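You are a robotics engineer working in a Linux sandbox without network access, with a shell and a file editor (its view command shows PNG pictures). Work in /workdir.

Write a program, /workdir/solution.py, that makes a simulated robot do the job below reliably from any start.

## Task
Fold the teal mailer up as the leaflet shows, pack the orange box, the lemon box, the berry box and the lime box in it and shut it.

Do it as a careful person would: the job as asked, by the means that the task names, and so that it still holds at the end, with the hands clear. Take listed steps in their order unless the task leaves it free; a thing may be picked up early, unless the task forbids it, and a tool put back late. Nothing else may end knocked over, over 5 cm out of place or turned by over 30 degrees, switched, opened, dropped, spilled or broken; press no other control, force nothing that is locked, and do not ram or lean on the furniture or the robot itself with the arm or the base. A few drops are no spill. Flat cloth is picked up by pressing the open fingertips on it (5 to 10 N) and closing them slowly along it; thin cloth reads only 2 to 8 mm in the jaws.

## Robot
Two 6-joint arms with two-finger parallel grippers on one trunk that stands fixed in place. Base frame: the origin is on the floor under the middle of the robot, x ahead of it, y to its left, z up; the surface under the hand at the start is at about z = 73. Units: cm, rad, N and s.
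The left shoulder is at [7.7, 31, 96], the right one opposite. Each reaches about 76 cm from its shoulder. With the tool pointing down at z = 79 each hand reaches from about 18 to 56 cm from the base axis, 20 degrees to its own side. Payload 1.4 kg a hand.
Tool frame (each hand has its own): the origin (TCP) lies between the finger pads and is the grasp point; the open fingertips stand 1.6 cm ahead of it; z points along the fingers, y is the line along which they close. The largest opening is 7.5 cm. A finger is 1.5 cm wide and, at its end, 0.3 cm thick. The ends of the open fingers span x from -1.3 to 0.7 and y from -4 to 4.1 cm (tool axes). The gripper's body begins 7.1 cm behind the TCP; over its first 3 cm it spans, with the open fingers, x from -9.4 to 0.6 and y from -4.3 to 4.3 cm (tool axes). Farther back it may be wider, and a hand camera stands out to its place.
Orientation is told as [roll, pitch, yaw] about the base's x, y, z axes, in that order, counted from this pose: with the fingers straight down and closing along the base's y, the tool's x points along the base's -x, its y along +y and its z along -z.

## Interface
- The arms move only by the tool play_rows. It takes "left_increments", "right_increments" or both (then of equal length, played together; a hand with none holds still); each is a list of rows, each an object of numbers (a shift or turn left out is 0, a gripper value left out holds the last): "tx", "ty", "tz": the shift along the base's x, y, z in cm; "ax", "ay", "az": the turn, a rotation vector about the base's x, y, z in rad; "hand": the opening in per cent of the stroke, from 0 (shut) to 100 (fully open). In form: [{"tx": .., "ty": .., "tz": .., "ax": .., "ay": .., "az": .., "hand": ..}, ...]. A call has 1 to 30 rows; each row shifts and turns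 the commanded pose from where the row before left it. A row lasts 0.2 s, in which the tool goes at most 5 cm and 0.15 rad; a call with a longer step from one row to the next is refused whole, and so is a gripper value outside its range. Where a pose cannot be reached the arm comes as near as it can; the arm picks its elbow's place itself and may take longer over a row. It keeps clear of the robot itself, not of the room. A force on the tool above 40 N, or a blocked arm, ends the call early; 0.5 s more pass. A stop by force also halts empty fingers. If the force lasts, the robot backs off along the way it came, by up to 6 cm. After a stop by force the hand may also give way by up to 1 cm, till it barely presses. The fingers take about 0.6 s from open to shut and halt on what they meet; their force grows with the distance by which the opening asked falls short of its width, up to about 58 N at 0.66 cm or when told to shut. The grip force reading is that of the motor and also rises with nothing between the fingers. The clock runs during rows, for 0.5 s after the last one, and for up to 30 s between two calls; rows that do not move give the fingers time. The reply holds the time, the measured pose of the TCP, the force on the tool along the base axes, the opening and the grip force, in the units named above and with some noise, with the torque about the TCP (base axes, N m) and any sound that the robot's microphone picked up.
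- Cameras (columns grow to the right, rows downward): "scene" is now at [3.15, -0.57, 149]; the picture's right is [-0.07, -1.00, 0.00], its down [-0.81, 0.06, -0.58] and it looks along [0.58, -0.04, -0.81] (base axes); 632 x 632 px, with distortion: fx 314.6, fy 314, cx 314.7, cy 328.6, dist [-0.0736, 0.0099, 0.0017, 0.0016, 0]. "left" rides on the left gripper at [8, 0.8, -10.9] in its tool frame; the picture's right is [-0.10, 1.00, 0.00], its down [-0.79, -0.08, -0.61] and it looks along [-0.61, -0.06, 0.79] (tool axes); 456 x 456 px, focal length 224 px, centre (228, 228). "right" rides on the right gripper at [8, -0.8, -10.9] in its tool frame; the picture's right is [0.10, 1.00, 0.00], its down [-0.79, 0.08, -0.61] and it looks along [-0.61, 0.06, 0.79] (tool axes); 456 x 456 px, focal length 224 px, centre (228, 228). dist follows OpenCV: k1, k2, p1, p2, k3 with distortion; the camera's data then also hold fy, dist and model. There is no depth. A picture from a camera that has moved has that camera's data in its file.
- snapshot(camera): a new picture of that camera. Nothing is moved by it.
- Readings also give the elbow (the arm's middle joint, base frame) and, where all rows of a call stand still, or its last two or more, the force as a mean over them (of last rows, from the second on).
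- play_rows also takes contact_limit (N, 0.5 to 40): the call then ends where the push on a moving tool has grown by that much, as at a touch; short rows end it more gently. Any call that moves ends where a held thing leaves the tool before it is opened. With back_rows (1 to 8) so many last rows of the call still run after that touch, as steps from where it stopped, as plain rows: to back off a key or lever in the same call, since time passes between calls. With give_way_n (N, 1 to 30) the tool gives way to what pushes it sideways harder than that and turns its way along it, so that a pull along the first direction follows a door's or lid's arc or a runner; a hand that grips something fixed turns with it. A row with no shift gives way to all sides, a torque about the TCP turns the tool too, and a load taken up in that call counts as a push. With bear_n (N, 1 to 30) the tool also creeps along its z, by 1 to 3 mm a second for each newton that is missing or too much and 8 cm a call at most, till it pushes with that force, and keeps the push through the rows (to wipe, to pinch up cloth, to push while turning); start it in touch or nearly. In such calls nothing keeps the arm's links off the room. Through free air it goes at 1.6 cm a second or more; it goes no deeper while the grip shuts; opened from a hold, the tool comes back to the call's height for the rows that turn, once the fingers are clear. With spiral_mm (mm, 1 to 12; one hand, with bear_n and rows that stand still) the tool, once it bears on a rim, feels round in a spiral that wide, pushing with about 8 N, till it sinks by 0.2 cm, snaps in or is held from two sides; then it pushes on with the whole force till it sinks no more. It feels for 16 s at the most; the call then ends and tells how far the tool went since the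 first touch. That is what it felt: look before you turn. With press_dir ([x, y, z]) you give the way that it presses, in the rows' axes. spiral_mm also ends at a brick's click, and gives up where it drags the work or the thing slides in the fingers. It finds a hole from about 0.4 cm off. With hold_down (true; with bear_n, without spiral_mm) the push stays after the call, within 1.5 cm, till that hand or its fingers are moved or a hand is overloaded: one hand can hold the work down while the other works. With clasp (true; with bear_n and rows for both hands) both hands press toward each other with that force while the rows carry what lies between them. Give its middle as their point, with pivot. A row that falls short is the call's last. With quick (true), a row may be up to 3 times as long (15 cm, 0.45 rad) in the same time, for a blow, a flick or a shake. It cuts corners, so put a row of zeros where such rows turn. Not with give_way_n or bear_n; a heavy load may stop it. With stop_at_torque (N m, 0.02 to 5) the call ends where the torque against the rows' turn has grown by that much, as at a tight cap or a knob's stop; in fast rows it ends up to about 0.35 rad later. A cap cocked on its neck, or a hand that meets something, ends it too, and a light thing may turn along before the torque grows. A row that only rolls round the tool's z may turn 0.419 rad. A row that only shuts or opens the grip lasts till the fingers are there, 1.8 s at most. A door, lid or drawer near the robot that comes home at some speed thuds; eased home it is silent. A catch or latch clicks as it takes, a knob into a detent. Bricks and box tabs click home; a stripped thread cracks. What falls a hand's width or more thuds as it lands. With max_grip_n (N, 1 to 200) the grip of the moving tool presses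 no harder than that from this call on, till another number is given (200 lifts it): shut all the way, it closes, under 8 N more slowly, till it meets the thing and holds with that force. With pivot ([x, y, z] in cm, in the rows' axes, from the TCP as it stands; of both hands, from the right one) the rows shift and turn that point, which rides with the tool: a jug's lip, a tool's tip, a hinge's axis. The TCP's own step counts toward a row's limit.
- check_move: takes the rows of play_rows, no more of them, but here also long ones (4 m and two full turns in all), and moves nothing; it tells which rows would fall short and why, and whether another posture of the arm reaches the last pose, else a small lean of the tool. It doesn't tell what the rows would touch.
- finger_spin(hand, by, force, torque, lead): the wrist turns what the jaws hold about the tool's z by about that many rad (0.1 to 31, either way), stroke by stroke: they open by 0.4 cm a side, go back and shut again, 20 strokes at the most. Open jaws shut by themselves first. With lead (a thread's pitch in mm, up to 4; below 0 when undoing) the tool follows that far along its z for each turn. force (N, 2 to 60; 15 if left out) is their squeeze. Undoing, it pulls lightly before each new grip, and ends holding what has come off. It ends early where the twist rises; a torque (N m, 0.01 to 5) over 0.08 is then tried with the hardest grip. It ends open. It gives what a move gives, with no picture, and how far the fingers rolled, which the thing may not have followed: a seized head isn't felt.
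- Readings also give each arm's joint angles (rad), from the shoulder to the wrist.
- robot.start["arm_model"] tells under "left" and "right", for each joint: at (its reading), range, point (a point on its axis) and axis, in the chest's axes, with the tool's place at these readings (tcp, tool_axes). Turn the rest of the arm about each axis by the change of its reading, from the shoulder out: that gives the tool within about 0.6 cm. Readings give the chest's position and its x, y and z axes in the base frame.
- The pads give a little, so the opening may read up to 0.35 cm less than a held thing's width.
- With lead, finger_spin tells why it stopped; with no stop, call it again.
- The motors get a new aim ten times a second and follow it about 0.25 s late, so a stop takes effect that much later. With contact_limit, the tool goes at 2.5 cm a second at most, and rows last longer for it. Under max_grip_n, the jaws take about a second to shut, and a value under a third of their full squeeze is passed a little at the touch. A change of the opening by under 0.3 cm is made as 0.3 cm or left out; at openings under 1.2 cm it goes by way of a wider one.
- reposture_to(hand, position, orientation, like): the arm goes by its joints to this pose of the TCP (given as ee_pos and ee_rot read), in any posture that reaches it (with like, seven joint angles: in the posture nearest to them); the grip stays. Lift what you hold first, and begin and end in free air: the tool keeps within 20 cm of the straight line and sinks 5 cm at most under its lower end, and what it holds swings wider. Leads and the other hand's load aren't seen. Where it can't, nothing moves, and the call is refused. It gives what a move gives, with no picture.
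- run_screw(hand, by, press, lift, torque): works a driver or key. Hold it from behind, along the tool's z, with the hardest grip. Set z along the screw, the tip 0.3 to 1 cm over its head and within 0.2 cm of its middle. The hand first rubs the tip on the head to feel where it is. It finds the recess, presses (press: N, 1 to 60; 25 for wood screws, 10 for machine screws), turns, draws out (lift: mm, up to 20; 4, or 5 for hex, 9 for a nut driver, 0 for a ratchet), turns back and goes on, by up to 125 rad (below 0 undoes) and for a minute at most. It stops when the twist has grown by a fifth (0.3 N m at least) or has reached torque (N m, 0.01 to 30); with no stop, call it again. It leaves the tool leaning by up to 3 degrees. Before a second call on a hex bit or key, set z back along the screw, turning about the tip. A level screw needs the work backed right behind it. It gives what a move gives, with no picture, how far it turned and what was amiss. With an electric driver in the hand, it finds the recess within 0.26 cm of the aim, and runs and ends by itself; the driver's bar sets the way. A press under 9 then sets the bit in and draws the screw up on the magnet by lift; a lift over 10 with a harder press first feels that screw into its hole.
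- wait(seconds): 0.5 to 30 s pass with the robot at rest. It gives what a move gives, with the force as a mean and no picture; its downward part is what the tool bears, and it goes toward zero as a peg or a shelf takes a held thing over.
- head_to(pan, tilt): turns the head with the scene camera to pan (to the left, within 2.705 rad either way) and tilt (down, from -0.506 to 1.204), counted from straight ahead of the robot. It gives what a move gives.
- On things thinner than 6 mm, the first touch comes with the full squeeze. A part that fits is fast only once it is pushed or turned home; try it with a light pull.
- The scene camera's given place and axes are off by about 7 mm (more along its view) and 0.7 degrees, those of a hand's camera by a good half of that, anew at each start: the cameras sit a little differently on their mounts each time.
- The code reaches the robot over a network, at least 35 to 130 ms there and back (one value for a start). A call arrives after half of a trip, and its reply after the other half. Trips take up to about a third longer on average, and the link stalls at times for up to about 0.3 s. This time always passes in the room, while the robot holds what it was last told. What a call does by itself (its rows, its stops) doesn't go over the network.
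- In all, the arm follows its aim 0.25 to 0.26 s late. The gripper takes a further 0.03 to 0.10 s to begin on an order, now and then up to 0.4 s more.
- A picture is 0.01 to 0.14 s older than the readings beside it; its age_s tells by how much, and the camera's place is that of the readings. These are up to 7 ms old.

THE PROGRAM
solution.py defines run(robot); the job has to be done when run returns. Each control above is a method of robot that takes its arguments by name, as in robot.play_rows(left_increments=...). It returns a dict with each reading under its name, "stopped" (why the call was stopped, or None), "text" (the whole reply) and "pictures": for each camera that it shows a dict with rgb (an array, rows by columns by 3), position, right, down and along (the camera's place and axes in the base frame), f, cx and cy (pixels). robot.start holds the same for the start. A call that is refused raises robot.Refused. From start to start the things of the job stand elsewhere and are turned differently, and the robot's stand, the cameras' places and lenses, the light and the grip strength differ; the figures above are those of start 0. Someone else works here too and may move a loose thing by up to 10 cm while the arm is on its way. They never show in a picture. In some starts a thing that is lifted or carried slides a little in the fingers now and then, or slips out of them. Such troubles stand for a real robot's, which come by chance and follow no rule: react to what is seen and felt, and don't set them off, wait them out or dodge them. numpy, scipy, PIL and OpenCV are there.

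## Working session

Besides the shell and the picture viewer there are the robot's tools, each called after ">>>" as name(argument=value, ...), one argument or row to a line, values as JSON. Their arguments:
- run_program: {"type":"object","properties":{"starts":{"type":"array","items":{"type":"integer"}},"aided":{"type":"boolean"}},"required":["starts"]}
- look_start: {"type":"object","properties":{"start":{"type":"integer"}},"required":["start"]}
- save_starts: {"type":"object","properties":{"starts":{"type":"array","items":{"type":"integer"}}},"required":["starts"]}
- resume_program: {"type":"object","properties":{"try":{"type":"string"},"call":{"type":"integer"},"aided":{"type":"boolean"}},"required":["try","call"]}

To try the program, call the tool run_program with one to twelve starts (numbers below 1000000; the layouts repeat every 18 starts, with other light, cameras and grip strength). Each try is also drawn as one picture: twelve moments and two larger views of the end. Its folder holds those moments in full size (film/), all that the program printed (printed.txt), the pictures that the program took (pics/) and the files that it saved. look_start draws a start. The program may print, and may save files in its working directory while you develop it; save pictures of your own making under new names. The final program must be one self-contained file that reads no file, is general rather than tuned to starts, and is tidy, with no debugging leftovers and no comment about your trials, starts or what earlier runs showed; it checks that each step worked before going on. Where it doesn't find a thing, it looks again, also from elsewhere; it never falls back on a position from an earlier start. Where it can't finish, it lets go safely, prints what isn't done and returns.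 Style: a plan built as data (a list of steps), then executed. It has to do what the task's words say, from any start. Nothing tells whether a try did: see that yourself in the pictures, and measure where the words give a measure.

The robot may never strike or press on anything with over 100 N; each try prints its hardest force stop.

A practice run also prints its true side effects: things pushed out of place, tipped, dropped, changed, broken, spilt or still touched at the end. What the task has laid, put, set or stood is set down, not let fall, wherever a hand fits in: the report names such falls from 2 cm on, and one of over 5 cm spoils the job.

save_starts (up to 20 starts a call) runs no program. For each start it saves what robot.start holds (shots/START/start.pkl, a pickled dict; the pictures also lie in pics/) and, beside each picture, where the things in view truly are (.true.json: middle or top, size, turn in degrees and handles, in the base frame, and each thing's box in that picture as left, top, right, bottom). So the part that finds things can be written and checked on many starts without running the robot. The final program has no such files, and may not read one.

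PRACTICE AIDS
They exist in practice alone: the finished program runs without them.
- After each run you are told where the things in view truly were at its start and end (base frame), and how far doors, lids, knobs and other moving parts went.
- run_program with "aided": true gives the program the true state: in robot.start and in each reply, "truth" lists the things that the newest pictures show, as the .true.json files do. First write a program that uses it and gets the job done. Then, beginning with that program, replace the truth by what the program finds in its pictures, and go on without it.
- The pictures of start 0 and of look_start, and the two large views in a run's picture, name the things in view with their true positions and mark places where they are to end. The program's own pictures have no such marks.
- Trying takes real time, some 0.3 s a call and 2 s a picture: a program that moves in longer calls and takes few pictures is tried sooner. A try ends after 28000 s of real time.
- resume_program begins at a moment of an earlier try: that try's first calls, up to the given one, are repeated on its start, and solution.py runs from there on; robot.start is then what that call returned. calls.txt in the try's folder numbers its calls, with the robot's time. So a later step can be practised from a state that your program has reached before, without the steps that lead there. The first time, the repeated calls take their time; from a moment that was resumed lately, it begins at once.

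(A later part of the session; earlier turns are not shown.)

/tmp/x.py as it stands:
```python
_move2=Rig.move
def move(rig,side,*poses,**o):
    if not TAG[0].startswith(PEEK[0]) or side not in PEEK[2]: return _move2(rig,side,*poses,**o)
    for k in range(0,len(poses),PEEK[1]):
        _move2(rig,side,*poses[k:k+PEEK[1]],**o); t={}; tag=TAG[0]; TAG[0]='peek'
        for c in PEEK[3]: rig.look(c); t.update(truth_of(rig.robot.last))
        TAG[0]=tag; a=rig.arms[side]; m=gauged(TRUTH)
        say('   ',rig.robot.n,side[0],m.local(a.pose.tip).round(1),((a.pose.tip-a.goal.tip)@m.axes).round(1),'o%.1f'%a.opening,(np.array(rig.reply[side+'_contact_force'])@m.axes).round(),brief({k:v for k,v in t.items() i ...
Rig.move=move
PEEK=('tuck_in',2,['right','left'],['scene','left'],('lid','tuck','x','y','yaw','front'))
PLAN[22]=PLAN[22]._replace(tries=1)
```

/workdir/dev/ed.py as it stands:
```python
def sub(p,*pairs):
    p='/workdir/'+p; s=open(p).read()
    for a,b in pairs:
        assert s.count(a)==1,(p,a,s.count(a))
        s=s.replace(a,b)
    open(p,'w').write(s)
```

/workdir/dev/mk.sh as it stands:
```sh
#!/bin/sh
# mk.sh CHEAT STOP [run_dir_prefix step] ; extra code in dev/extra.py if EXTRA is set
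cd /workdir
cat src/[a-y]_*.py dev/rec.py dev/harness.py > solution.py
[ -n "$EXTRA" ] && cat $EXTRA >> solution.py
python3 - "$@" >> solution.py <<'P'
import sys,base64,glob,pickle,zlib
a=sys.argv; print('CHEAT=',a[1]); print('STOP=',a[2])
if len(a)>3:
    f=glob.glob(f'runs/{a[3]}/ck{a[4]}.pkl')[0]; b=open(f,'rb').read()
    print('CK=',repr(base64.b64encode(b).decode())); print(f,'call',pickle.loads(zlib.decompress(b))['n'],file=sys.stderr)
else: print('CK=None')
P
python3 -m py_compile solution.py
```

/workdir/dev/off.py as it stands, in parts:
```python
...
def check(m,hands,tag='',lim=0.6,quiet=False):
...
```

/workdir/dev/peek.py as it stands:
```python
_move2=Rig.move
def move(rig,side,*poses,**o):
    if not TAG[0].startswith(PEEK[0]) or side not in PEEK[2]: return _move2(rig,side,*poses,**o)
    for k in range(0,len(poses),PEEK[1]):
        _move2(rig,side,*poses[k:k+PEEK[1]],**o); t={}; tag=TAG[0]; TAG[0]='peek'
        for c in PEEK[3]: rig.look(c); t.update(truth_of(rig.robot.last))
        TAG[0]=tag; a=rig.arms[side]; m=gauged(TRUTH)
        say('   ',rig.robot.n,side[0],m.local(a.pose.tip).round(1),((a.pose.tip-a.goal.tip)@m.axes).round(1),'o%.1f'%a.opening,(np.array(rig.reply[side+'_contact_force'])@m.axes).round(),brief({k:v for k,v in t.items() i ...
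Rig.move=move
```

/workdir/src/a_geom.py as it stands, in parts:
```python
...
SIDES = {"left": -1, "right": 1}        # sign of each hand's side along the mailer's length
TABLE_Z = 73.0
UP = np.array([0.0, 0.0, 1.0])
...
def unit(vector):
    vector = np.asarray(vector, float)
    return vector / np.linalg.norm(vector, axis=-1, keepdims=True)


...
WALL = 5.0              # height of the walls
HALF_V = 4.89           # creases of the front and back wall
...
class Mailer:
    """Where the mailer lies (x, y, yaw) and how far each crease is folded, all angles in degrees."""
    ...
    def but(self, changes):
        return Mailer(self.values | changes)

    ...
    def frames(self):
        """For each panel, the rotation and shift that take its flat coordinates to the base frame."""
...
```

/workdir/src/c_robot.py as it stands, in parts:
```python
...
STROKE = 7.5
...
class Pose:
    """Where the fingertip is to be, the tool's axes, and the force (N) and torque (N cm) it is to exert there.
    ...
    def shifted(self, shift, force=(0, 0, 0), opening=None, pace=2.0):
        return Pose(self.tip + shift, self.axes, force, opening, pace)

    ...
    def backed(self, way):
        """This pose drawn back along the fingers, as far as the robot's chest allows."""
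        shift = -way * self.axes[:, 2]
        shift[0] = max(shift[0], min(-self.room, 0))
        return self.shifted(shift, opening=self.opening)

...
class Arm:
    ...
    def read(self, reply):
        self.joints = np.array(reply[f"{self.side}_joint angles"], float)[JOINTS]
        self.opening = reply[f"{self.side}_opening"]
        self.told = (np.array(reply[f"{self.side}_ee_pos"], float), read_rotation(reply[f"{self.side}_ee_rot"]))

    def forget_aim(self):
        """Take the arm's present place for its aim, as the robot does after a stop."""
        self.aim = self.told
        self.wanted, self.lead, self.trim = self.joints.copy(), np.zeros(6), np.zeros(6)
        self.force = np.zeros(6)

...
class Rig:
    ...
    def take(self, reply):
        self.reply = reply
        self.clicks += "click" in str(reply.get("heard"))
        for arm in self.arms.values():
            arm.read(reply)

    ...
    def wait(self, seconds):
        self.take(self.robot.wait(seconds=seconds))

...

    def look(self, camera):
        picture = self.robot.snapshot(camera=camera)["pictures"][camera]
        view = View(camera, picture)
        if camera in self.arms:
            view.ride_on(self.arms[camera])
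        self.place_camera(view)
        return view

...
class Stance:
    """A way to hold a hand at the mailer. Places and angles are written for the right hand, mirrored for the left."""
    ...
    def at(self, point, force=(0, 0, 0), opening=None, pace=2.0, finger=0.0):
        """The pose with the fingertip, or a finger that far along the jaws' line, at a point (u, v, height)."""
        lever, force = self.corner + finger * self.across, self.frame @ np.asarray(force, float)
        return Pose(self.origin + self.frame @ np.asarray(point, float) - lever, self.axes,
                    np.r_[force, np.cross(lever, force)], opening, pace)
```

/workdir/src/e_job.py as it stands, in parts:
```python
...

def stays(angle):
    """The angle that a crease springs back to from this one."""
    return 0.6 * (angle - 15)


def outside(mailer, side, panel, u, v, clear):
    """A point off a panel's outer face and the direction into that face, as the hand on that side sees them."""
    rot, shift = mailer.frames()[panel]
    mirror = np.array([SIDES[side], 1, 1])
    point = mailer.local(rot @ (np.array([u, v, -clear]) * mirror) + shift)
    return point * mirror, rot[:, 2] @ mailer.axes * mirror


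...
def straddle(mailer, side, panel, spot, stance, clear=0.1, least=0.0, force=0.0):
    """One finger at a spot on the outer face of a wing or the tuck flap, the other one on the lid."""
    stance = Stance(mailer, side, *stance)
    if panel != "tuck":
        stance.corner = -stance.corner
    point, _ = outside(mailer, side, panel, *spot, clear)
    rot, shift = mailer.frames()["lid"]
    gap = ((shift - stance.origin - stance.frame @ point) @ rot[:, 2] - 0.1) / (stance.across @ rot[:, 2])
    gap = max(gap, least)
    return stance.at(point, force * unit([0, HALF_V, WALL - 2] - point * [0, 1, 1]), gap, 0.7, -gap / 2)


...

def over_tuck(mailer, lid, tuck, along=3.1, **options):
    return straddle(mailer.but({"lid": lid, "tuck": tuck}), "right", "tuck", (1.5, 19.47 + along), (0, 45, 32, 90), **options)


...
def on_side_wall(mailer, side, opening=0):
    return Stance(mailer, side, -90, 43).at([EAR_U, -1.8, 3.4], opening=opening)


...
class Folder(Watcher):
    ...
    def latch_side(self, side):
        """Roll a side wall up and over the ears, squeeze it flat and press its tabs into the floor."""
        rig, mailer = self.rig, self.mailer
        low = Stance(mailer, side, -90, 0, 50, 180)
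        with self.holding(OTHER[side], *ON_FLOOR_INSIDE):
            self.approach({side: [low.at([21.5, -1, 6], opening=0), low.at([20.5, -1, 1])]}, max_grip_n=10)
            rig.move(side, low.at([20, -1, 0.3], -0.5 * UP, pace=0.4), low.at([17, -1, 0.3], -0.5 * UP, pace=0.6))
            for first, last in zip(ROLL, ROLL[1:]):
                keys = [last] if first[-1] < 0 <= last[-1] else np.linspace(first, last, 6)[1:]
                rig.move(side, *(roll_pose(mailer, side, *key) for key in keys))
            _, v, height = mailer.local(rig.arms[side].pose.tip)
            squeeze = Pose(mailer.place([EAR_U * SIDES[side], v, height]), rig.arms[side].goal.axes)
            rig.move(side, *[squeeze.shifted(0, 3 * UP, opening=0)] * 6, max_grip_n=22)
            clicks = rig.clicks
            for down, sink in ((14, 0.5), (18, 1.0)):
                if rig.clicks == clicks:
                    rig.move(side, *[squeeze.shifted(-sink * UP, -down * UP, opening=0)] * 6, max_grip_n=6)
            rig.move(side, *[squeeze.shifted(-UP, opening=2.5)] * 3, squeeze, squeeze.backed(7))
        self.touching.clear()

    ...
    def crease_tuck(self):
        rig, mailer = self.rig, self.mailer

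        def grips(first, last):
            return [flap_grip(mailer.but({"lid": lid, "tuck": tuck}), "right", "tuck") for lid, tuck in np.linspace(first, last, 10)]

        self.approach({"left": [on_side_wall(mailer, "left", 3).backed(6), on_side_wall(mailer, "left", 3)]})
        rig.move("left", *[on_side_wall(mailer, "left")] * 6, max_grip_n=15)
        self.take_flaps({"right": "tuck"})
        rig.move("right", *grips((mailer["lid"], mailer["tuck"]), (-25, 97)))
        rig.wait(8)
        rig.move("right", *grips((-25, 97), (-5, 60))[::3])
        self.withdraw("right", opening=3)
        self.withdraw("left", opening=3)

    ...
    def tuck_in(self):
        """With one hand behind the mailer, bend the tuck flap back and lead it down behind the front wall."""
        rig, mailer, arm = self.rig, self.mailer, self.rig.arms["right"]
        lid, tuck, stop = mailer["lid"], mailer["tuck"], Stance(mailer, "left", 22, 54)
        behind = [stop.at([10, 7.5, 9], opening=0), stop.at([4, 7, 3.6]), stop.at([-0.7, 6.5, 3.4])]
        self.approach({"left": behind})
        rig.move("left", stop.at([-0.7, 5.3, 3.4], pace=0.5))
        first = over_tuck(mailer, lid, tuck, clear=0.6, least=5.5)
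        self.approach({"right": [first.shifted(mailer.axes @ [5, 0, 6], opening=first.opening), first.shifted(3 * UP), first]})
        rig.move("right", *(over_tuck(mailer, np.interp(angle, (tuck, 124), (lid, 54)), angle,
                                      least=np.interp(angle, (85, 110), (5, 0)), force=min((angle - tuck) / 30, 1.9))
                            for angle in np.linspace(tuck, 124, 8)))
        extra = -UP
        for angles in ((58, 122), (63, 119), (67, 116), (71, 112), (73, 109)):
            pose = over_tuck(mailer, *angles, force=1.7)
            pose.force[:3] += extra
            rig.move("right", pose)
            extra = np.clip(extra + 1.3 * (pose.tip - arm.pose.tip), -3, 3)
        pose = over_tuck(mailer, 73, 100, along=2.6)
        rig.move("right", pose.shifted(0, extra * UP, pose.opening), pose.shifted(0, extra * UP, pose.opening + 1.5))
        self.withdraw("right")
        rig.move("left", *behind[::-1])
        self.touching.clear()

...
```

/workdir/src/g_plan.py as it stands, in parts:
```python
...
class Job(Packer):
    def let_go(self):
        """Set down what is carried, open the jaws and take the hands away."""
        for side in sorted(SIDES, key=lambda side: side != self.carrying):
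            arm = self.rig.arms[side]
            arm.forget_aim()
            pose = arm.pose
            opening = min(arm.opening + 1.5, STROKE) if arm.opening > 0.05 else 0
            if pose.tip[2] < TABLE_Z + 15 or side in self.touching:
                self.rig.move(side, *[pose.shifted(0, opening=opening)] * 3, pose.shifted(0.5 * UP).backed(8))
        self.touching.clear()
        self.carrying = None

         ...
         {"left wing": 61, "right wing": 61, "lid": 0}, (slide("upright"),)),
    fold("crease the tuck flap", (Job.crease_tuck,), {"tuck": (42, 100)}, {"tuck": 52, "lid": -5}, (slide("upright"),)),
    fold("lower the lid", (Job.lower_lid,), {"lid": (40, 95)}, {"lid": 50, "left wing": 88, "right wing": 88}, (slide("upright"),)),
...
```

View /tmp/g.png

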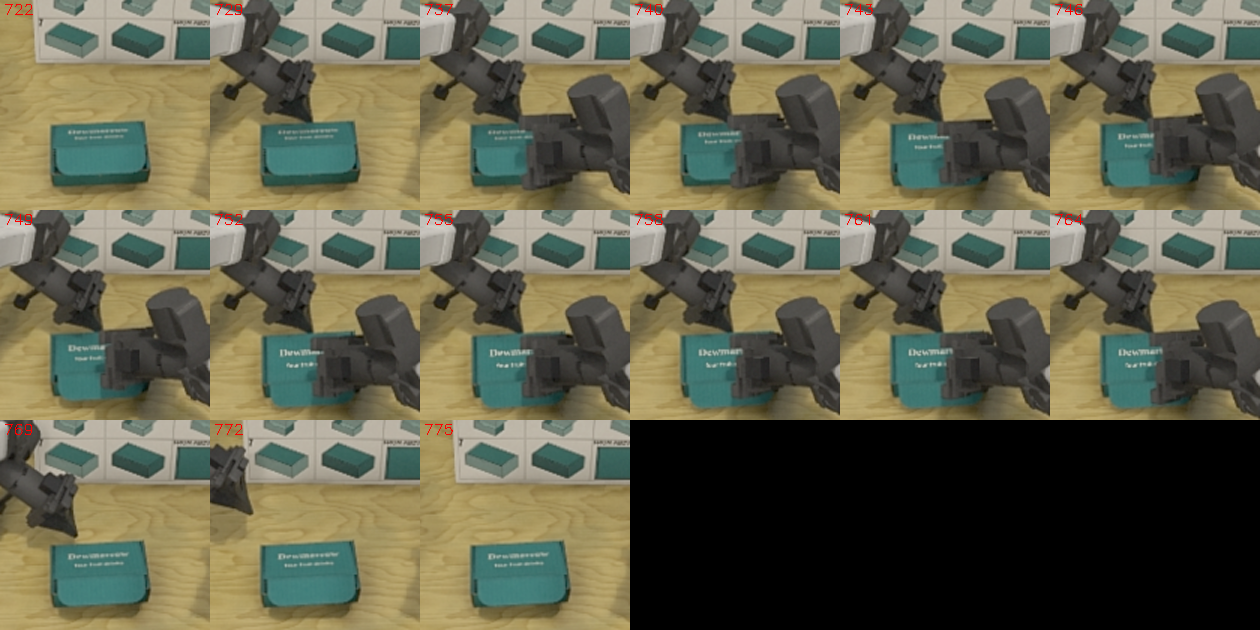

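```bash
cd /workdir; cat dev/dry.py; cat dev/geo.py
```

```text
exec(open('/workdir/dev/lab.py').read())
src=open('/workdir/dev/off.py').read(); exec(src[src.index("START="):src.index("import json,glob")])
class FakeRobot:
    class Refused(Exception): pass
    start=START
    def wait(s,**k): return None
NOTES={}
def note(k,v): NOTES[k]=min(NOTES.get(k,99),v)
def play(self,tracks,holding=False,**o):
    count=max(len(r) for r in tracks.values()); job=JOB[0]
    for k in range(count):
        for side,rows in tracks.items():
            q,f,op=row_at(rows,(k+1)/count); a=self.arms[side]; a.wanted=a.joints=q; a.force=f
            if op is not None: a.opening=max(op,3.05 if job.carrying==side or o.get('max_grip_n')==15 and job.mode=='box' else 0) if job.mode!='lift' or op>=STROKE else op+2.8
            p=a.pose; lo,hi=a.chain.limits.T; lo=lo.copy(); lo[2]=.35; mg=np.degrees(np.minimum(q-lo,hi-q))
            if mg.min()<3: note(f'{side[0]}.j{mg.argmin()}',mg.min())
            b=min((p.tip+p.axes@pt)[0]-least for pt,least in BODY_LIMITS)
            w=p.tip+p.axes@[0,0,-21.6]
            if b<0 and abs(w[1])<30 and w[2]<99: note(f'{side[0]}.body',b)
        if k%2==0 and (SW[0] or k%6==0):
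            Cs={h:cloud(h,a.pose,a.opening,a.joints)[0] for h,a in self.arms.items()}
            d=cKDTree(np.vstack(list(Cs['left'].values()))[::3]).query(np.vstack(list(Cs['right'].values()))[::3],distance_upper_bound=6)[0].min()
            if d<4: note('hands'+'~'*SW[0],d)
            if SW[0]:
                for h in tracks:
                    P=np.vstack([c[::4] for c in Cs[h].values()]); P=P[(np.abs(job.mailer.local(P))<[22,27,22]).all(1)]
                    for m in job.states if len(P) else ():
                        fr=m.frames()
                        for n in PANELS:
                            d=pdist(P,n,fr).min()
                            if d<1.5: note(f'{h[0]}~{n}',d)
Rig.play=play; Rig.wait=lambda s,t:None; Rig.settle=lambda s,*a,**k:None; Rig.look=lambda s,c:None
_mb=Rig.move_both; SW=[0]; JOB=[None]
def mb(self,paths,**o):
    SW[0]=int(any(p[0].pace is None for p in paths.values())); _mb(self,paths,**o)
Rig.move_both=mb
Watcher.confirm=lambda s:None
def dry(x0,y0,only=None):
    job=JOB[0]=Job(FakeRobot()); job.table=T=object.__new__(Table); T.edges=(20,70,y0+37); T.top=np.ones((len(T.XS),len(T.YS)),bool)
    T.places={n:Mailer(dict(x=x,y=y0,yaw=-90.)) for n,x in (('first',x0),('flat',min(x0,35.5)),('upright',41.5))}
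    job.mailer=T.places['first']; job.states=[job.mailer]; job.mode=''; job.rest(*SIDES); job.look_out(*SIDES)
    def do(step,force=False):
        if step.action[0] in (Job.survey,Job.clear) or step.done(job) and not force: return
        for n in step.needs: do(n,n.action[0]==Job.right_walls and step.action==(Job.latch_side,'right'))
        act,*args=step.action; ex=step.expected if isinstance(step.expected,dict) else {}
        job.mode={Job.lift_edge:'lift',Job.pack:'box'}.get(act,'')
        if act==Job.pack:
            job.boxes[args[0]]=Box(np.array([38+10*(args[0] in('berry','lime')),y0+(28 if args[0] in('orange','berry') else -28),73.]),np.eye(3)); job.rest(*SIDES)
        NOTES.clear(); job.states=[job.mailer,job.mailer.but(ex)]
        if not only or act.__name__ in only:
            try: ex=ex|(act(job,*args) or {}); job.look_out(*SIDES)
            except (Trouble,StopIteration) as e: NOTES[str(e)]=0; job.touching.clear(); n=dict(NOTES); job.look_out(*SIDES); NOTES.clear(); NOTES.update(n)
        elif act==Job.slide: job.mailer=job.mailer.but({k:T.places[args[0]][k] for k in PLACE})
        if NOTES: print('  ',act.__name__,*args[:2],{k:round(float(v),1) for k,v in NOTES.items()})
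        job.mailer=job.mailer.but(ex)
    print('x0,y0',x0,y0)
    for step in PLAN: do(step)
fit_lying=lambda v,m,n,b,r:(b,1); colour_maps=lambda v:None
if __name__=='__main__':
    for a in sys.argv[1].split():
        dry(*map(float,a.split(',')),only=sys.argv[2:])
exec(open('/workdir/dev/lab.py').read())
src=open('/workdir/dev/off.py').read(); exec(src[src.index("START="):src.index("import json,glob")])
def allpts(h,pose,op,skip=()):
    C,q=cloud(h,pose,op); return np.vstack([v for k,v in C.items() if k not in skip]),q
def margin(h,q):
    if q is None: return -99
    lo,hi=ARMS[h].chain.limits.T; lo=lo.copy(); lo[2]=.35; return np.degrees(np.minimum(q-lo,hi-q)).min()
```

```bash
cd /workdir; cat dev/off.py
```

```text
import pickle,sys
exec(''.join(open(f'/workdir/{f}').read() for f in ('src/a_geom.py','src/b_vision.py','src/c_robot.py','src/d_cal.py','src/e_job.py','dev/dbg.py')))
START=pickle.load(open('/workdir/shots/0/start.pkl','rb'))
ARMS={h:Arm(START,h) for h in SIDES}
from scipy.spatial import cKDTree
def _box(x0,x1,y0,y1,s0,s1,h=0.6):
    g=lambda a,b:np.linspace(a,b,max(2,int((b-a)/h)+1))
    P=np.stack(np.meshgrid(g(x0,x1),g(y0,y1),g(s0,s1),indexing='ij'),-1)
    k=np.zeros(P.shape[:3],bool); k[[0,-1]]=k[:,[0,-1]]=k[:,:,[0,-1]]=True
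    return P[k]
def _finger():
    P=[]
    for s in np.arange(0,8.71,0.3):
        w=np.interp(s,[0,5.1,6.2,6.9],[1.1,4.6,6.6,9.9]); t=np.interp(s,[0,2,3.5,5,7,8.7],[.25,.55,1.0,1.7,2.7,2.9])
        for x in np.linspace(0.55-w,0.55,int(w/.35)+2): P+=[(x,0,s),(x,t,s)]
        for y in np.arange(.3,t,.35): P+=[(.55,y,s),(.55-w,y,s)]
    return np.array(P)
FING=_finger()
_a=np.linspace(0,2*np.pi,20,endpoint=False)
PARTS={'body':_box(-9.4,.6,-4.5,4.5,8.7,11.5),'motor':np.array([(-4.4+3*np.cos(a),3*np.sin(a),s) for a in _a for s in np.arange(11.5,19,1)]),
 'cam':np.vstack([_box(6.5,9.8,-2,2,11,14.2),_box(-1,7,-.4,.4,12.3,13)])}
_sph=unit(np.random.default_rng(0).normal(size=(80,3)))
def cloud(h,pose,op,near=None):
    f=lambda P:pose.tip+(P*[1,1,-1])@pose.axes.T
    C={k:f(v) for k,v in PARTS.items()}
    F=np.vstack([FING+[0,op/2,0],FING*[1,-1,1]-[0,op/2,0]])
    C['tip']=f(F[F[:,2]<1.6]); C['fing']=f(F[F[:,2]>=1.6])
    q=ARMS[h].solve(pose,near,margin=0.0)
    if q is not None:
        p=ARMS[h].chain.links(q)[2]
        C['wrist']=np.vstack([c+3.8*_sph for c in (p[3],p[4],p[5],(p[3]+p[4])/2,(p[4]+p[5])/2)])
        C['arm']=np.vstack([p[k]+t*(p[k+1]-p[k])+3.5*_sph[:40] for k in (1,2) for t in np.linspace(0,1,8)])
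    return C,q
def pdist(P,name,fr):
    rot,sh=fr[name]; L=(P-sh)@rot; O=PANELS[name][3][:,:2]; A,B=O,np.roll(O,-1,0); d=B-A
    t=np.clip(((L[:,None,:2]-A)*d).sum(-1)/(d*d).sum(-1),0,1); e=np.linalg.norm(L[:,None,:2]-A-t[...,None]*d,axis=-1).min(1)
    c=((A[:,1]>L[:,1:2])!=(B[:,1]>L[:,1:2]))&(L[:,:1]<A[:,0]+(L[:,1:2]-A[:,1])*d[:,0]/(d[:,1]+1e-12))
    return np.hypot(np.where(c.sum(1)%2==1,0,e),L[:,2])
def check(m,hands,tag='',lim=0.6,quiet=False):
    "hands: side -> (pose, opening)"
    fr=m.frames(); out=[]; Cs={}
    for h,(pose,op) in hands.items():
        C,q=cloud(h,pose,op); Cs[h]=C
        if q is None: out.append(f'{h[0]}:UNREACH')
        else:
            lo,hi=ARMS[h].chain.limits.T; lo=lo.copy(); lo[2]=.35; mg=np.degrees(np.minimum(q-lo,hi-q))
            if mg.min()<8: out.append(f'{h[0]}:j{mg.argmin()}={mg.min():.0f}')
        for k,P in C.items():
            z=P[:,2].min()-TABLE_Z
            if k not in('tip','fing') and z<2 or k=='fing' and z<0.3: out.append(f'{h[0]}.{k}-table {z:.1f}')
            if k in('wrist','motor','body','cam'):
                d=np.hypot(np.maximum(P[:,0]-16,0),np.maximum(np.abs(P[:,2]-89)-1.5,0)).min()
                if d<3: out.append(f'{h[0]}.{k}-plate {d:.1f}')
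            if k=='tip': continue
            for n in PANELS:
                d=pdist(P,n,fr).min()
                if d<lim: out.append(f"{h[0]}.{k}-{''.join(w[0] for w in n.split()) if ' ' in n else n} {d:.1f}")
    if len(Cs)==2:
        d=cKDTree(np.vstack(list(Cs['left'].values()))).query(np.vstack(list(Cs['right'].values())))[0].min()
        if d<4: out.append(f'HANDS {d:.1f}')
    if not quiet: print(tag,'; '.join(out) or 'ok')
    return Cs,out
def draw(scenes,path='/tmp/g.png',sc=7):
    rows=[]
    for m,hands in scenes:
        Cs,_=check(m,hands,quiet=True); row=[]
        for ia,ib,ca,cb in((0,2,0,12),(1,2,0,12),(0,1,0,0)):
            im=np.full((46*sc if 0 else 40*sc,56*sc,3),255,np.uint8)
            px=lambda P:np.round(np.c_[(m.local(P)[:,ia]-ca+28)*sc,(20-m.local(P)[:,ib]+cb)*sc]).astype(np.int32)
            for h,C in Cs.items():
                for k,P in C.items():
                    if k!='arm':
                        for p in px(P): cv2.circle(im,tuple(map(int,p)),0,(200,0,0) if h=='left' else (0,0,200),-1)
            for O in m.outlines().values(): cv2.polylines(im,[px(O)],True,(0,130,0),1)
            row.append(im)
        rows.append(np.hstack(row))
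    cv2.imwrite(path,np.vstack(rows)[...,::-1])
def hp(m,h,p,yaw=0,pitch=0,lean=0,toward=90,op=0,finger=0):
    return Stance(m,h,yaw,pitch,lean,toward).at(p,finger=finger),op
import json,glob
from PIL import Image
def loadpic(path):
    d=json.load(open(path[:-4]+'.json')); d['rgb']=np.array(Image.open(path).convert('RGB')); return d
def loadview(path,start,arms,near=None):
    cam=path[:-4].split('_')[-1]; pic=loadpic(path); v=View(cam,pic)
    if cam!='scene':
        p0=start['pictures'][cam]; v0=View(cam,p0); a=arms[cam]
        t,R=a.chain.pose(np.array(start[f'{cam}_joint angles'])[JOINTS])
        Rm=R.T@v0.axes; pm=R.T@(v0.position-t)
        Rt=v.axes@Rm.T; a.joints,miss=a.chain.solve(v.position-Rt@pm,Rt,MIDDLE); a.lead=np.zeros(6); v.ride_on(a)
    return v
def overlay(v,m,sc=1):
    im=cv2.resize(v.rgb,None,fx=sc,fy=sc,interpolation=cv2.INTER_CUBIC)
    for O in m.outlines().values():
        D=np.vstack([np.linspace(a,b,8) for a,b in zip(O,np.roll(O,-1,0))])
        if ((D-v.position)@v.axes[:,2]).min()>1: cv2.polylines(im,[np.round(((v.project(D)+.5)*sc-.5)*16).astype(np.int32)],True,(255,0,0),1,cv2.LINE_AA,4)
    return im
class Fake:
    def __init__(s,start): s.start=start
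```

```bash
cd /workdir; cat > /tmp/a.py <<'E'
exec(open('/workdir/dev/geo.py').read())
import inspect
base={'front':90,'back':90,**{f'{s} {p}':90 for s in SIDES for p in('outer','rim','inner','front ear','back ear')}}
def fg(mailer,u,height,pitch,twist=0):
    upright = mailer.but({"back": 90, "lid": 0, 'tuck': 0})
    pose = Stance(upright, 'right', 0, pitch).at([u, HALF_V, height])
    (rot0, shift0), (rot, shift) = upright.frames()['tuck'], mailer.frames()['tuck']
    return Pose(rot @ rot0.T @ (pose.tip - shift0) + shift, rot @ rot0.T @ pose.axes)
for y in (-5,2):
  for pitch in (41,50,58):
    for L,T in ((0,0),(-25,97),(-30,110),(-35,115),(-30,118),(-40,122)):
        m=Mailer(dict(x=41.5,y=y,yaw=-90,lid=L,tuck=T)|base|{'left wing':62,'right wing':62})
        check(m,{'right':(fg(m,4.8,16.66,pitch),0),'left':(on_side_wall(m,'left'),0.6)},f'y{y} p{pitch} L{L} T{T}',lim=0.4)
E
python3 /tmp/a.py | sed 's/r.fing-tuck [0-9.]*;*//; s/l.fing-l[oir] [0-9.]*;*//g; s/l.fing-lfe [0-9.]*;*//'
```

```text
y-5 p41 L0 T0     
y-5 p41 L-25 T97     
y-5 p41 L-30 T110 r:UNREACH;     
y-5 p41 L-35 T115 r:UNREACH;     
y-5 p41 L-30 T118 r:UNREACH;     
y-5 p41 L-40 T122 r:UNREACH;     
y-5 p50 L0 T0     
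y-5 p50 L-25 T97     
y-5 p50 L-30 T110 r:UNREACH;     
y-5 p50 L-35 T115 r:UNREACH;     
y-5 p50 L-30 T118 r:UNREACH;     
y-5 p50 L-40 T122 r:UNREACH;  r.fing-rw 0.2;    
y-5 p58 L0 T0     
y-5 p58 L-25 T97     
y-5 p58 L-30 T110 r:UNREACH;  r.fing-rw 0.3;    
y-5 p58 L-35 T115 r:UNREACH;  r.fing-rw 0.0;    
y-5 p58 L-30 T118 r:UNREACH;  r.fing-rw 0.0;    
y-5 p58 L-40 T122 r:UNREACH;  r.fing-rw 0.0;    
y2 p41 L0 T0     
y2 p41 L-25 T97     
y2 p41 L-30 T110 r:j3=4;     
y2 p41 L-35 T115 r:j3=4;     
y2 p41 L-30 T118 r:UNREACH;     
y2 p41 L-40 T122 r:j3=1;     
y2 p50 L0 T0     
y2 p50 L-25 T97     
y2 p50 L-30 T110 r:j3=2;     
y2 p50 L-35 T115 r:j3=2;     
y2 p50 L-30 T118 r:UNREACH;     
y2 p50 L-40 T122 r:UNREACH;  r.fing-rw 0.2;    
y2 p58 L0 T0     
y2 p58 L-25 T97     
y2 p58 L-30 T110 r:j3=2;  r.fing-rw 0.3;    
y2 p58 L-35 T115 r:j3=2;  r.fing-rw 0.0;    
y2 p58 L-30 T118 r:UNREACH;  r.fing-rw 0.0;    
y2 p58 L-40 T122 r:UNREACH;  r.fing-rw 0.0;    
```

```bash
cd /workdir; python3 - <<'E'
exec(open('dev/ed.py').read())
sub('src/c_robot.py',("""    def look(self, camera):
""","""    def follow(self, side, poses):
        \"\"\"Lead a hand through poses under a load, making up for each miss by force; gives the force added last.\"\"\"
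        extra = np.zeros(3)
        for pose in poses:
            pose.force[:3] += extra
            self.move(side, pose)
            extra = np.clip(extra + 1.3 * (pose.tip - self.arms[side].pose.tip), -3, 3)
        return extra

    def look(self, camera):
"""))
sub('src/e_job.py',("""    point, _ = outside(mailer, side, panel, *spot, clear)
""","""    point, inward = outside(mailer, side, panel, *spot, clear)
"""),("force * unit([0, HALF_V, WALL - 2] - point * [0, 1, 1]), gap","force * inward, gap"),
("""def over_tuck(mailer, lid, tuck, along=3.1, **options):
    return straddle(mailer.but({"lid": lid, "tuck": tuck}), "right", "tuck", (1.5, 19.47 + along), (0, 45, 32, 90), **options)
""","""def over_tuck(mailer, lid, tuck, along, least, force, clear=0.1):
    folded = mailer.but({"lid": lid, "tuck": tuck})
    return straddle(folded, "right", "tuck", (1.5, 19.47 + along), (0, 45, 32, 90), clear, least, force)
"""),
("""        rig.move("right", *grips((mailer["lid"], mailer["tuck"]), (-25, 97)))
        rig.wait(8)
        rig.move("right", *grips((-25, 97), (-5, 60))[::3])
""","""        rig.move("right", *grips((mailer["lid"], mailer["tuck"]), (-42, 114)))
        rig.wait(8)
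        rig.move("right", *grips((-42, 114), (8, 64))[::3])
"""),
("""        first = over_tuck(mailer, lid, tuck, clear=0.6, least=5.5)
""","""        first = over_tuck(mailer, lid, tuck, 3.6, 5.5, 0, 0.6)
"""),
("""        rig.move("right", *(over_tuck(mailer, np.interp(angle, (tuck, 124), (lid, 54)), angle,
                                      least=np.interp(angle, (85, 110), (5, 0)), force=min((angle - tuck) / 30, 1.9))
                            for angle in np.linspace(tuck, 124, 8)))
        extra = -UP
        for angles in ((58, 122), (63, 119), (67, 116), (71, 112), (73, 109)):
            pose = over_tuck(mailer, *angles, force=1.7)
            pose.force[:3] += extra
            rig.move("right", pose)
            extra = np.clip(extra + 1.3 * (pose.tip - arm.pose.tip), -3, 3)
        pose = over_tuck(mailer, 73, 100, along=2.6)
""","""        keys = [*np.linspace((lid, tuck + 5, 3.6, 5.2, 0.5), (54, 108, 3.5, 4.8, 1.6), 6), *TUCK_IN]
        extra = rig.follow("right", [over_tuck(mailer, *key) for key in keys])
        pose = over_tuck(mailer, 73, 100, 2.6, 0, 0)
"""),
("""        rig, mailer, arm = self.rig, self.mailer, self.rig.arms["right"]
        lid, tuck""","""        rig, mailer = self.rig, self.mailer
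        lid, tuck"""),
("""

def stays(angle):""","""
# Leading the tuck flap in: lid's angle, flap's angle, way along the flap, least opening, force.
TUCK_IN = [(54, 116, 3.3, 4, 1.8), (54, 124, 3.1, 0, 1.9), (58, 122, 3.1, 0, 1.7), (63, 119, 3.1, 0, 1.7),
           (67, 116, 3.1, 0, 1.7), (71, 112, 3.1, 0, 1.7), (73, 109, 3.1, 0, 1.7)]


def stays(angle):"""))
sub('src/g_plan.py',("""{"tuck": (42, 100)}, {"tuck": 52, "lid": -5}""","""{"tuck": (52, 100)}, {"tuck": 63, "lid": -5}"""))
E
(cat dev/peek.py; echo "PEEK=('tuck_in',2,['right','left'],['scene','left'],('lid','tuck','x','y','yaw','front'))"; echo "PLAN[22]=PLAN[22]._replace(tries=1)") > /tmp/x.py; EXTRA=/tmp/x.py sh dev/mk.sh 0 None 092_start0 20; grep -n "^67[6-9]\|^680" runs/092_start0/calls.txt
```

```text
676:676 1116.9 s snapshot
677:677 1117.1 s snapshot
678:678 1117.2 s snapshot
679:679 1126.6 s play_rows
680:680 1126.7 s snapshotruns/092_start0/ck20.pkl call 679
```

>>> resume_program(
  try="092_start0",
  call=678,
  aided=true,
)

```text
start 0: the program ran to its end; ended at 1157 s after 17 calls; force stops 0; side effects: none; picture: runs/094_start0/film.png
truly, at the start (base frame, cm): teal mailer middle [37.1, -0.8, 73.1], turned -73.0 degrees; orange box middle [58.7, 29.6, 73.9], turned -70.0 degrees; teal mailer inside top [37.4, -0.7, 73.2], turned -73.0 degrees; lemon box middle [55.3, -36.3, 73.9], turned -177.0 degrees; berry box middle [52.1, 15.4, 74.1], turned 45.0 degrees; lime box middle [53.8, -25.6, 73.9], turned -147.0 degrees; teal mailer right front ear middle [33.1, -12.6, 73.1], turned to -0.0 degrees (shut 90.0, open 0.0); teal mailer right inner wall middle [41.8, -16.3, 73.1], turned to -0.0 degrees (shut 90.0, open 0.0); teal mailer right wall top middle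 [41.1, -13.7, 73.1], turned to -0.0 degrees (shut 90.0, open 0.0); teal mailer right outer wall middle [40.2, -11.1, 73.1], turned to -0.0 degrees (shut 90.0, open 0.0); teal mailer right back ear middle [47.0, -8.3, 73.1], turned to 0.0 degrees (shut 90.0, open 0.0); teal mailer front wall middle [30.0, -2.9, 73.1], turned to -0.0 degrees (shut 90.0, open 0.0); teal mailer back wall middle [44.1, 1.4, 73.1], turned to -0.0 degrees (shut 90.0, open 0.0); mill crank middle [44.0, 50.3, 76.1], turned -90.0 degrees; teal mailer right lid wing middle [54.0, -5.3, 73.1], turned to 0.0 degrees (shut 90.0, open 0.0); ring burr middle [38.5, 58.5, 74.3], turned -120.0 degrees
truly, at the end (base frame, cm): teal mailer middle [45.2, -17.3, 73.1], turned -113.0 degrees; orange box middle [47.9, -12.3, 74.1], turned -25.0 degrees; teal mailer inside top [45.6, -17.5, 73.2], turned -113.0 degrees; lemon box middle [43.5, -22.5, 74.1], turned 157.0 degrees; berry box middle [46.7, -15.5, 74.1], turned -23.0 degrees; lime box middle [44.8, -18.9, 74.1], turned 158.0 degrees; cracked liner middle [44.5, -49.0, 81.7], turned 90.0 degrees; teal mailer right lid wing middle [45.9, -27.0, 83.2], turned to 50.6 degrees (shut 90.0, open 0.0); flask cup middle [42.5, -65.0, 89.6], turned -90.0 degrees; teal mailer right wall top middle [42.0, -24.7, 78.1], turned to 92.6 degrees (shut 90.0, open 0.0); mill crank middle [44.0, 50.3, 76.1], turned -90.0 degrees; teal mailer right front ear middle [39.4, -23.6, 75.4], turned to 89.4 degrees (shut 90.0, open 0.0); teal mailer right outer wall middle [41.9, -24.9, 75.6], turned to 89.5 degrees (shut 90.0, open 0.0); teal mailer right inner wall middle [42.1, -24.5, 75.6], turned to 86.6 degrees (shut 90.0, open 0.0); teal mailer tuck flap middle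 [49.8, -19.3, 88.8], turned to 65.0 degrees (shut 90.0, open 0.0); ring burr middle [38.5, 58.5, 74.3], turned -120.0 degrees
truly, parts that move: teal mailer right front ear turns from 90 (shut) to 0 (open) degrees: -0 at the start, -0 to 89.4 on the way, 89.4 at the end; teal mailer right inner wall turns from 90 (shut) to 0 (open) degrees: -0 at the start, -0 to 86.8 on the way, 86.6 at the end; teal mailer right wall top turns from 90 (shut) to 0 (open) degrees: -0 at the start, -0 to 94.6 on the way, 92.6 at the end; teal mailer right outer wall turns from 90 (shut) to 0 (open) degrees: -0 at the start, -0 to 89.6 on the way, 89.5 at the end; teal mailer right back ear turns from 90 (shut) to 0 (open) degrees: 0 at the start, 0 to 89.4 on the way, 89.4 at the end; teal mailer front wall turns from 90 (shut) to 0 (open) degrees: -0 at the start, -0 to 89.5 on the way, 89.5 at the end; teal mailer back wall turns from 90 (shut) to 0 (open) degrees: -0 at the start, -0 to 89.6 on the way, 89.6 at the end; teal mailer right lid wing turns from 90 (shut) to 0 (open) degrees: 0 at the start, -2.6 to 109.7 on the way, 50.6 at the end
crease the tuck flap: the right hand cannot reach [40.3 -7.7 89.3]
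FAILED 20 the right hand cannot reach [41.8 -6.7 89. ]
c 696 cpu 0 {}
```

```bash
cd /workdir; cat runs/094_start0/log.txt
```

```text
== 20 c680
[c680 t1117] crease_tuck
     !! c694 the right hand cannot reach [40.3 -7.7 89.3] 
FAILED 20 the right hand cannot reach [41.8 -6.7 89. ]
```

```bash
cd /workdir; python3 - <<'E'
exec(open('dev/ed.py').read())
sub('src/e_job.py',("(-42, 114), (8, 64))[::3]","(-42, 114), (-2, 60))[::3]"))
sub('src/g_plan.py',("""        for side in sorted(SIDES, key=lambda side: side != self.carrying):
            arm = self.rig.arms[side]
            arm.forget_aim()
            pose = arm.pose
            opening = min(arm.opening + 1.5, STROKE) if arm.opening > 0.05 else 0
            if pose.tip[2] < TABLE_Z + 15 or side in self.touching:
                self.rig.move(side, *[pose.shifted(0, opening=opening)] * 3, pose.shifted(0.5 * UP).backed(8))
""","""        arms = [arm for side, arm in self.rig.arms.items() if side in self.touching or arm.pose.tip[2] < TABLE_Z + 12]
        for arm in arms:
            self.rig.nudge(arm.side, np.zeros(3), min(arm.opening + 2.5, STROKE))
        for arm in arms:
            self.rig.nudge(arm.side, arm.pose.backed(8).tip - arm.pose.tip + 2 * UP)
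"""))
sub('src/c_robot.py',("""    def look(self, camera):
""","""    def nudge(self, side, shift, opening=None):
        \"\"\"Shift a hand from wherever it is, as far as it gets.\"\"\"
        row = dict(zip(("tx", "ty", "tz"), map(float, shift / 5))) | ({} if opening is None else {"hand": 100 * opening / STROKE})
        self.take(self.robot.play_rows(**{f"{side}_increments": [row] * 5}))
        arm = self.arms[side]
        aim = (arm.aim[0] + shift, arm.aim[1])
        arm.forget_aim()
        if not self.reply["stopped"]:
            arm.aim = aim

    def look(self, camera):
"""))
E
EXTRA=/tmp/x.py sh dev/mk.sh 0 None 092_start0 20; python3 dev/dry.py "35.5,-5 35.5,2" crease_tuck tuck_in; grep -n "out of reach" -r runs/0[6-9]*/log.txt | head -5
```

```text
x0,y0 35.5 -5.0
   crease_tuck {'l.body': -0.0}
   tuck_in {'hands': 3.5}
x0,y0 35.5 2.0
   crease_tuck {'l.body': -0.0}
   tuck_in {'hands': 3.5}runs/092_start0/ck20.pkl call 679
```

```bash
cd /workdir; grep -rhi "out of reach" runs/*/log.txt runs/*/printed.txt 2>/dev/null | cut -c1-420 | head -8; grep -rn "reposture" dev/*.py | head
```

```text
    raise Trouble(f"a move was cut short: {reply['stopped'] or 'out of reach'}")
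<run_path>.Trouble: a move was cut short: out of reach
 flank 0 0 7: down -11.75 -0.04 0; a move was cut short: out of reach right_wrist_torque: [0.01, 0.04, 0.05]
right hand out of reach, approached as far as the arm can: row 1 (row 1: the arm would meet the other arm; short by 0.4 cm and 0.0 rad)
 pad 0 3 7: a move was cut short: out of reach right_wrist_torque: [3.12, -1.48, 0.89]
right hand out of reach, approached as far as the arm can: row 8 (row 8: the arm would meet the other arm; short by 1.5 cm and 0.0 rad)
 flank 25 30 7: a move was cut short: out of reach 
right hand out of reach, approached as far as the arm can: row 7 (row 7: the arm would meet the robot's body; short by 0.9 cm and 0.0 rad)
```

>>> resume_program(
  try="092_start0",
  call=678,
  aided=true,
)

```text
start 0: the program ran to its end; ended at 1287 s after 123 calls; force stops 0; side effects: none; picture: runs/095_start0/film.png
truly, at the start (base frame, cm): teal mailer middle [37.1, -0.8, 73.1], turned -73.0 degrees; orange box middle [58.7, 29.6, 73.9], turned -70.0 degrees; teal mailer inside top [37.4, -0.7, 73.2], turned -73.0 degrees; lemon box middle [55.3, -36.3, 73.9], turned -177.0 degrees; berry box middle [52.1, 15.4, 74.1], turned 45.0 degrees; lime box middle [53.8, -25.6, 73.9], turned -147.0 degrees; teal mailer right front ear middle [33.1, -12.6, 73.1], turned to -0.0 degrees (shut 90.0, open 0.0); teal mailer right inner wall middle [41.8, -16.3, 73.1], turned to -0.0 degrees (shut 90.0, open 0.0); teal mailer right wall top middle [41.1, -13.7, 73.1], turned to -0.0 degrees (shut 90.0, open 0.0); teal mailer right outer wall middle [40.2, -11.1, 73.1], turned to -0.0 degrees (shut 90.0, open 0.0); teal mailer right back ear middle [47.0, -8.3, 73.1],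 turned to 0.0 degrees (shut 90.0, open 0.0); teal mailer front wall middle [30.0, -2.9, 73.1], turned to -0.0 degrees (shut 90.0, open 0.0); teal mailer back wall middle [44.1, 1.4, 73.1], turned to -0.0 degrees (shut 90.0, open 0.0); mill crank middle [44.0, 50.3, 76.1], turned -90.0 degrees; teal mailer right lid wing middle [54.0, -5.3, 73.1], turned to 0.0 degrees (shut 90.0, open 0.0); ring burr middle [38.5, 58.5, 74.3], turned -120.0 degrees
truly, at the end (base frame, cm): cracked liner middle [44.5, -49.0, 81.7], turned 90.0 degrees; flask cup middle [42.5, -65.0, 89.6], turned -90.0 degrees; mill crank middle [44.0, 50.3, 76.1], turned -90.0 degrees; ring burr middle [38.5, 58.5, 74.3], turned -120.0 degrees; domed thumb nut middle [50.0, 47.0, 75.0], turned 90.0 degrees; flask casing middle [42.5, -65.0, 80.5], turned -90.0 degrees; parts board middle [50.0, 50.0, 74.1], turned -90.0 degrees; setting wheel middle [50.0, 53.3, 74.4], turned 90.0 degrees; mill spindle middle [56.0, 53.5, 80.0], turned 90.0 degrees; cone burr middle [56.0, 47.0, 75.1], turned 90.0 degrees; teal mailer right wall top middle [42.6, -8.7, 78.1], turned to 92.5 degrees (shut 90.0, open 0.0); teal mailer left wall top middle [41.5, 7.4, 78.1], turned to 93.3 degrees (shut 90.0, open 0.0); teal mailer right outer wall middle [42.6, -8.9, 75.6], turned to 89.5 degrees (shut 90.0, open 0.0); teal mailer right inner wall middle [42.5, -8.4, 75.6], turned to 86.7 degrees (shut 90.0, open 0.0); teal mailer left outer wall middle [41.5, 7.6, 75.6], turned to 89.5 degrees (shut 90.0, open 0.0); teal mailer left inner wall middle [41.5, 7.1, 75.6], turned to 85.9 degrees (shut 90.0, open 0.0)
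truly, parts that move: teal mailer right front ear turns from 90 (shut) to 0 (open) degrees: -0 at the start, -0 to 89.4 on the way, 89.4 at the end; teal mailer right inner wall turns from 90 (shut) to 0 (open) degrees: -0 at the start, -0 to 86.7 on the way, 86.7 at the end; teal mailer right wall top turns from 90 (shut) to 0 (open) degrees: -0 at the start, -0 to 92.6 on the way, 92.5 at the end; teal mailer right outer wall turns from 90 (shut) to 0 (open) degrees: -0 at the start, -0 to 89.5 on the way, 89.5 at the end; teal mailer right back ear turns from 90 (shut) to 0 (open) degrees: 0 at the start, 0 to 0 on the way, 0 at the end; teal mailer front wall turns from 90 (shut) to 0 (open) degrees: -0 at the start, -0 to 89.7 on the way, 89.3 at the end; teal mailer back wall turns from 90 (shut) to 0 (open) degrees: -0 at the start, -0 to 91.5 on the way, 91 at the end; teal mailer right lid wing turns from 90 (shut) to 0 (open) degrees: 0 at the start, 0 to 96 on the way, 88.7 at the end
DONE 24
c 802 cpu 26 {}
```

```bash
cd /workdir; cat runs/095_start0/log.txt
```

```text
== 20 c680
[c680 t1117] crease_tuck
     -> front=87 back=93 lid=-8 tuck=60 lfe=105 lbe=103 lo=87 lr=76 li=80 lw=62 rfe=100 rbe=97 ro=89 rr=86 ri=85 rw=67 x=42.0 y=-0.4 yaw=-88 ERR lr-18 li-6 rfe+10 rr-7 x+0.4
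== 21 c702
[c702 t1164] lower_lid
     -> front=95 lid=51 lw=80 rr=78 ri=77 rw=124 x=42.8 ERR front+6 lr-18 li-6 lw-8 rfe+10 rr-14 ri-9 rw+37
== 22 c722
[c722 t1204] tuck_in
    730 l [1.2 5.4 3.5] [ 0.   0.2 -0.4] o0.0 [ 0.  4. -1.] x=42.1 y=-0.4 yaw=-87 lid=53 front=90 tuck=60
    738 r [ 1.4 -4.5 10.6] [ 0.1 -0.2 -0.2] o5.2 [-1. -0.  1.] x=42.1 y=-0.4 yaw=-87 tuck=67 lid=52 front=90
    741 r [ 1.4 -4.2 10.1] [ 0.2 -0.1 -0.1] o5.2 [-0.  1.  2.] x=42.1 y=-0.4 yaw=-87 tuck=75 lid=53 front=90
    744 r [ 1.1 -3.4 10.2] [-0.2  0.4  0.5] o5.2 [ 2. -4.  2.] x=42.1 y=-0.4 yaw=-87 tuck=83 lid=53 front=90
    747 r [ 1.1 -3.8  9.2] [-0.1  0.   0. ] o4.9 [ 1. -2.  0.] x=42.5 y=-0.4 yaw=-85 tuck=87 lid=53 front=90
    750 r [ 1.1 -3.3  8.9] [-0.   0.2  0.1] o4.9 [ 1. -2.  2.] x=42.5 y=-0.4 yaw=-85 tuck=96 lid=53 front=90
    753 r [ 1.1 -2.9  8.7] [-0.   0.1  0.1] o4.9 [ 0. -2.  2.] x=42.5 y=-0.4 yaw=-85 tuck=102 lid=53 front=90
    756 r [ 1.1 -2.7  8.6] [-0.1  0.2  0.2] o4.0 [ 1. -3.  1.] x=42.6 y=-0.4 yaw=-85 tuck=109 lid=53 front=90
    759 r [ 1.2 -2.6  8.6] [-0.1  0.3  0.3] o2.8 [ 1. -2.  3.] x=42.6 y=-0.3 yaw=-85 tuck=120 lid=56 front=90
    762 r [ 1.1 -3.   8.1] [-0.2  0.1  0.3] o3.1 [-0.  1.  2.] x=42.6 y=-0.3 yaw=-85 tuck=114 lid=60 front=90
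    765 r [ 1.1 -3.4  7.1] [-0.  -0.2 -0.1] o3.5 [-0. -0.  2.] x=42.6 y=-0.4 yaw=-85 tuck=104 lid=68 front=90
    768 r [ 1.1 -3.3  6.6] [ 0. -0.  0.] o3.8 [ 0. -1.  1.] x=42.6 y=-0.4 yaw=-85 tuck=104 lid=72 front=89
    771 r [ 1.2 -3.2  6.5] [0.  0.2 0.5] o4.1 [ 1. -1.  4.] x=42.6 y=-0.4 yaw=-85 tuck=106 lid=72 front=89
    774 r [ 1.1 -3.1  6.4] [-0.   0.3  0.7] o4.1 [-0. -1.  6.] x=42.6 y=-0.4 yaw=-85 tuck=109 lid=72 front=90
    777 r [ 0.9 -2.9  6.9] [-0.1  0.7  0.7] o5.2 [0. 2. 2.] x=42.2 y=-0.6 yaw=-86 tuck=105 lid=72 front=88
    782 l [-3.8  7.3  4. ] [-0.1  0.2 -0.1] o0.0 [ 0.  0. -0.] x=42.0 y=-0.7 yaw=-86 lid=70 tuck=102 front=88
    785 l [-9.7  8.   9.4] [-0.1  0.2 -0.1] o0.0 [ 0. -3. -1.] x=42.0 y=-0.7 yaw=-86 lid=70 tuck=102 front=88
     -> lid=68 tuck=108 lw=77 rr=73 ri=73 rw=142 ERR front+7 tuck+6 lr-17 li-5 lw-11 rr-19 rw+54
== 23 c789
[c789 t1255] press_lid
     -> lid=91 tuck=91 lo=84 lr=80 li=84 rr=71 ri=71 ERR front+6 lo-6 lr-13 lw-11 rr-21 ri-15 rw+53
```

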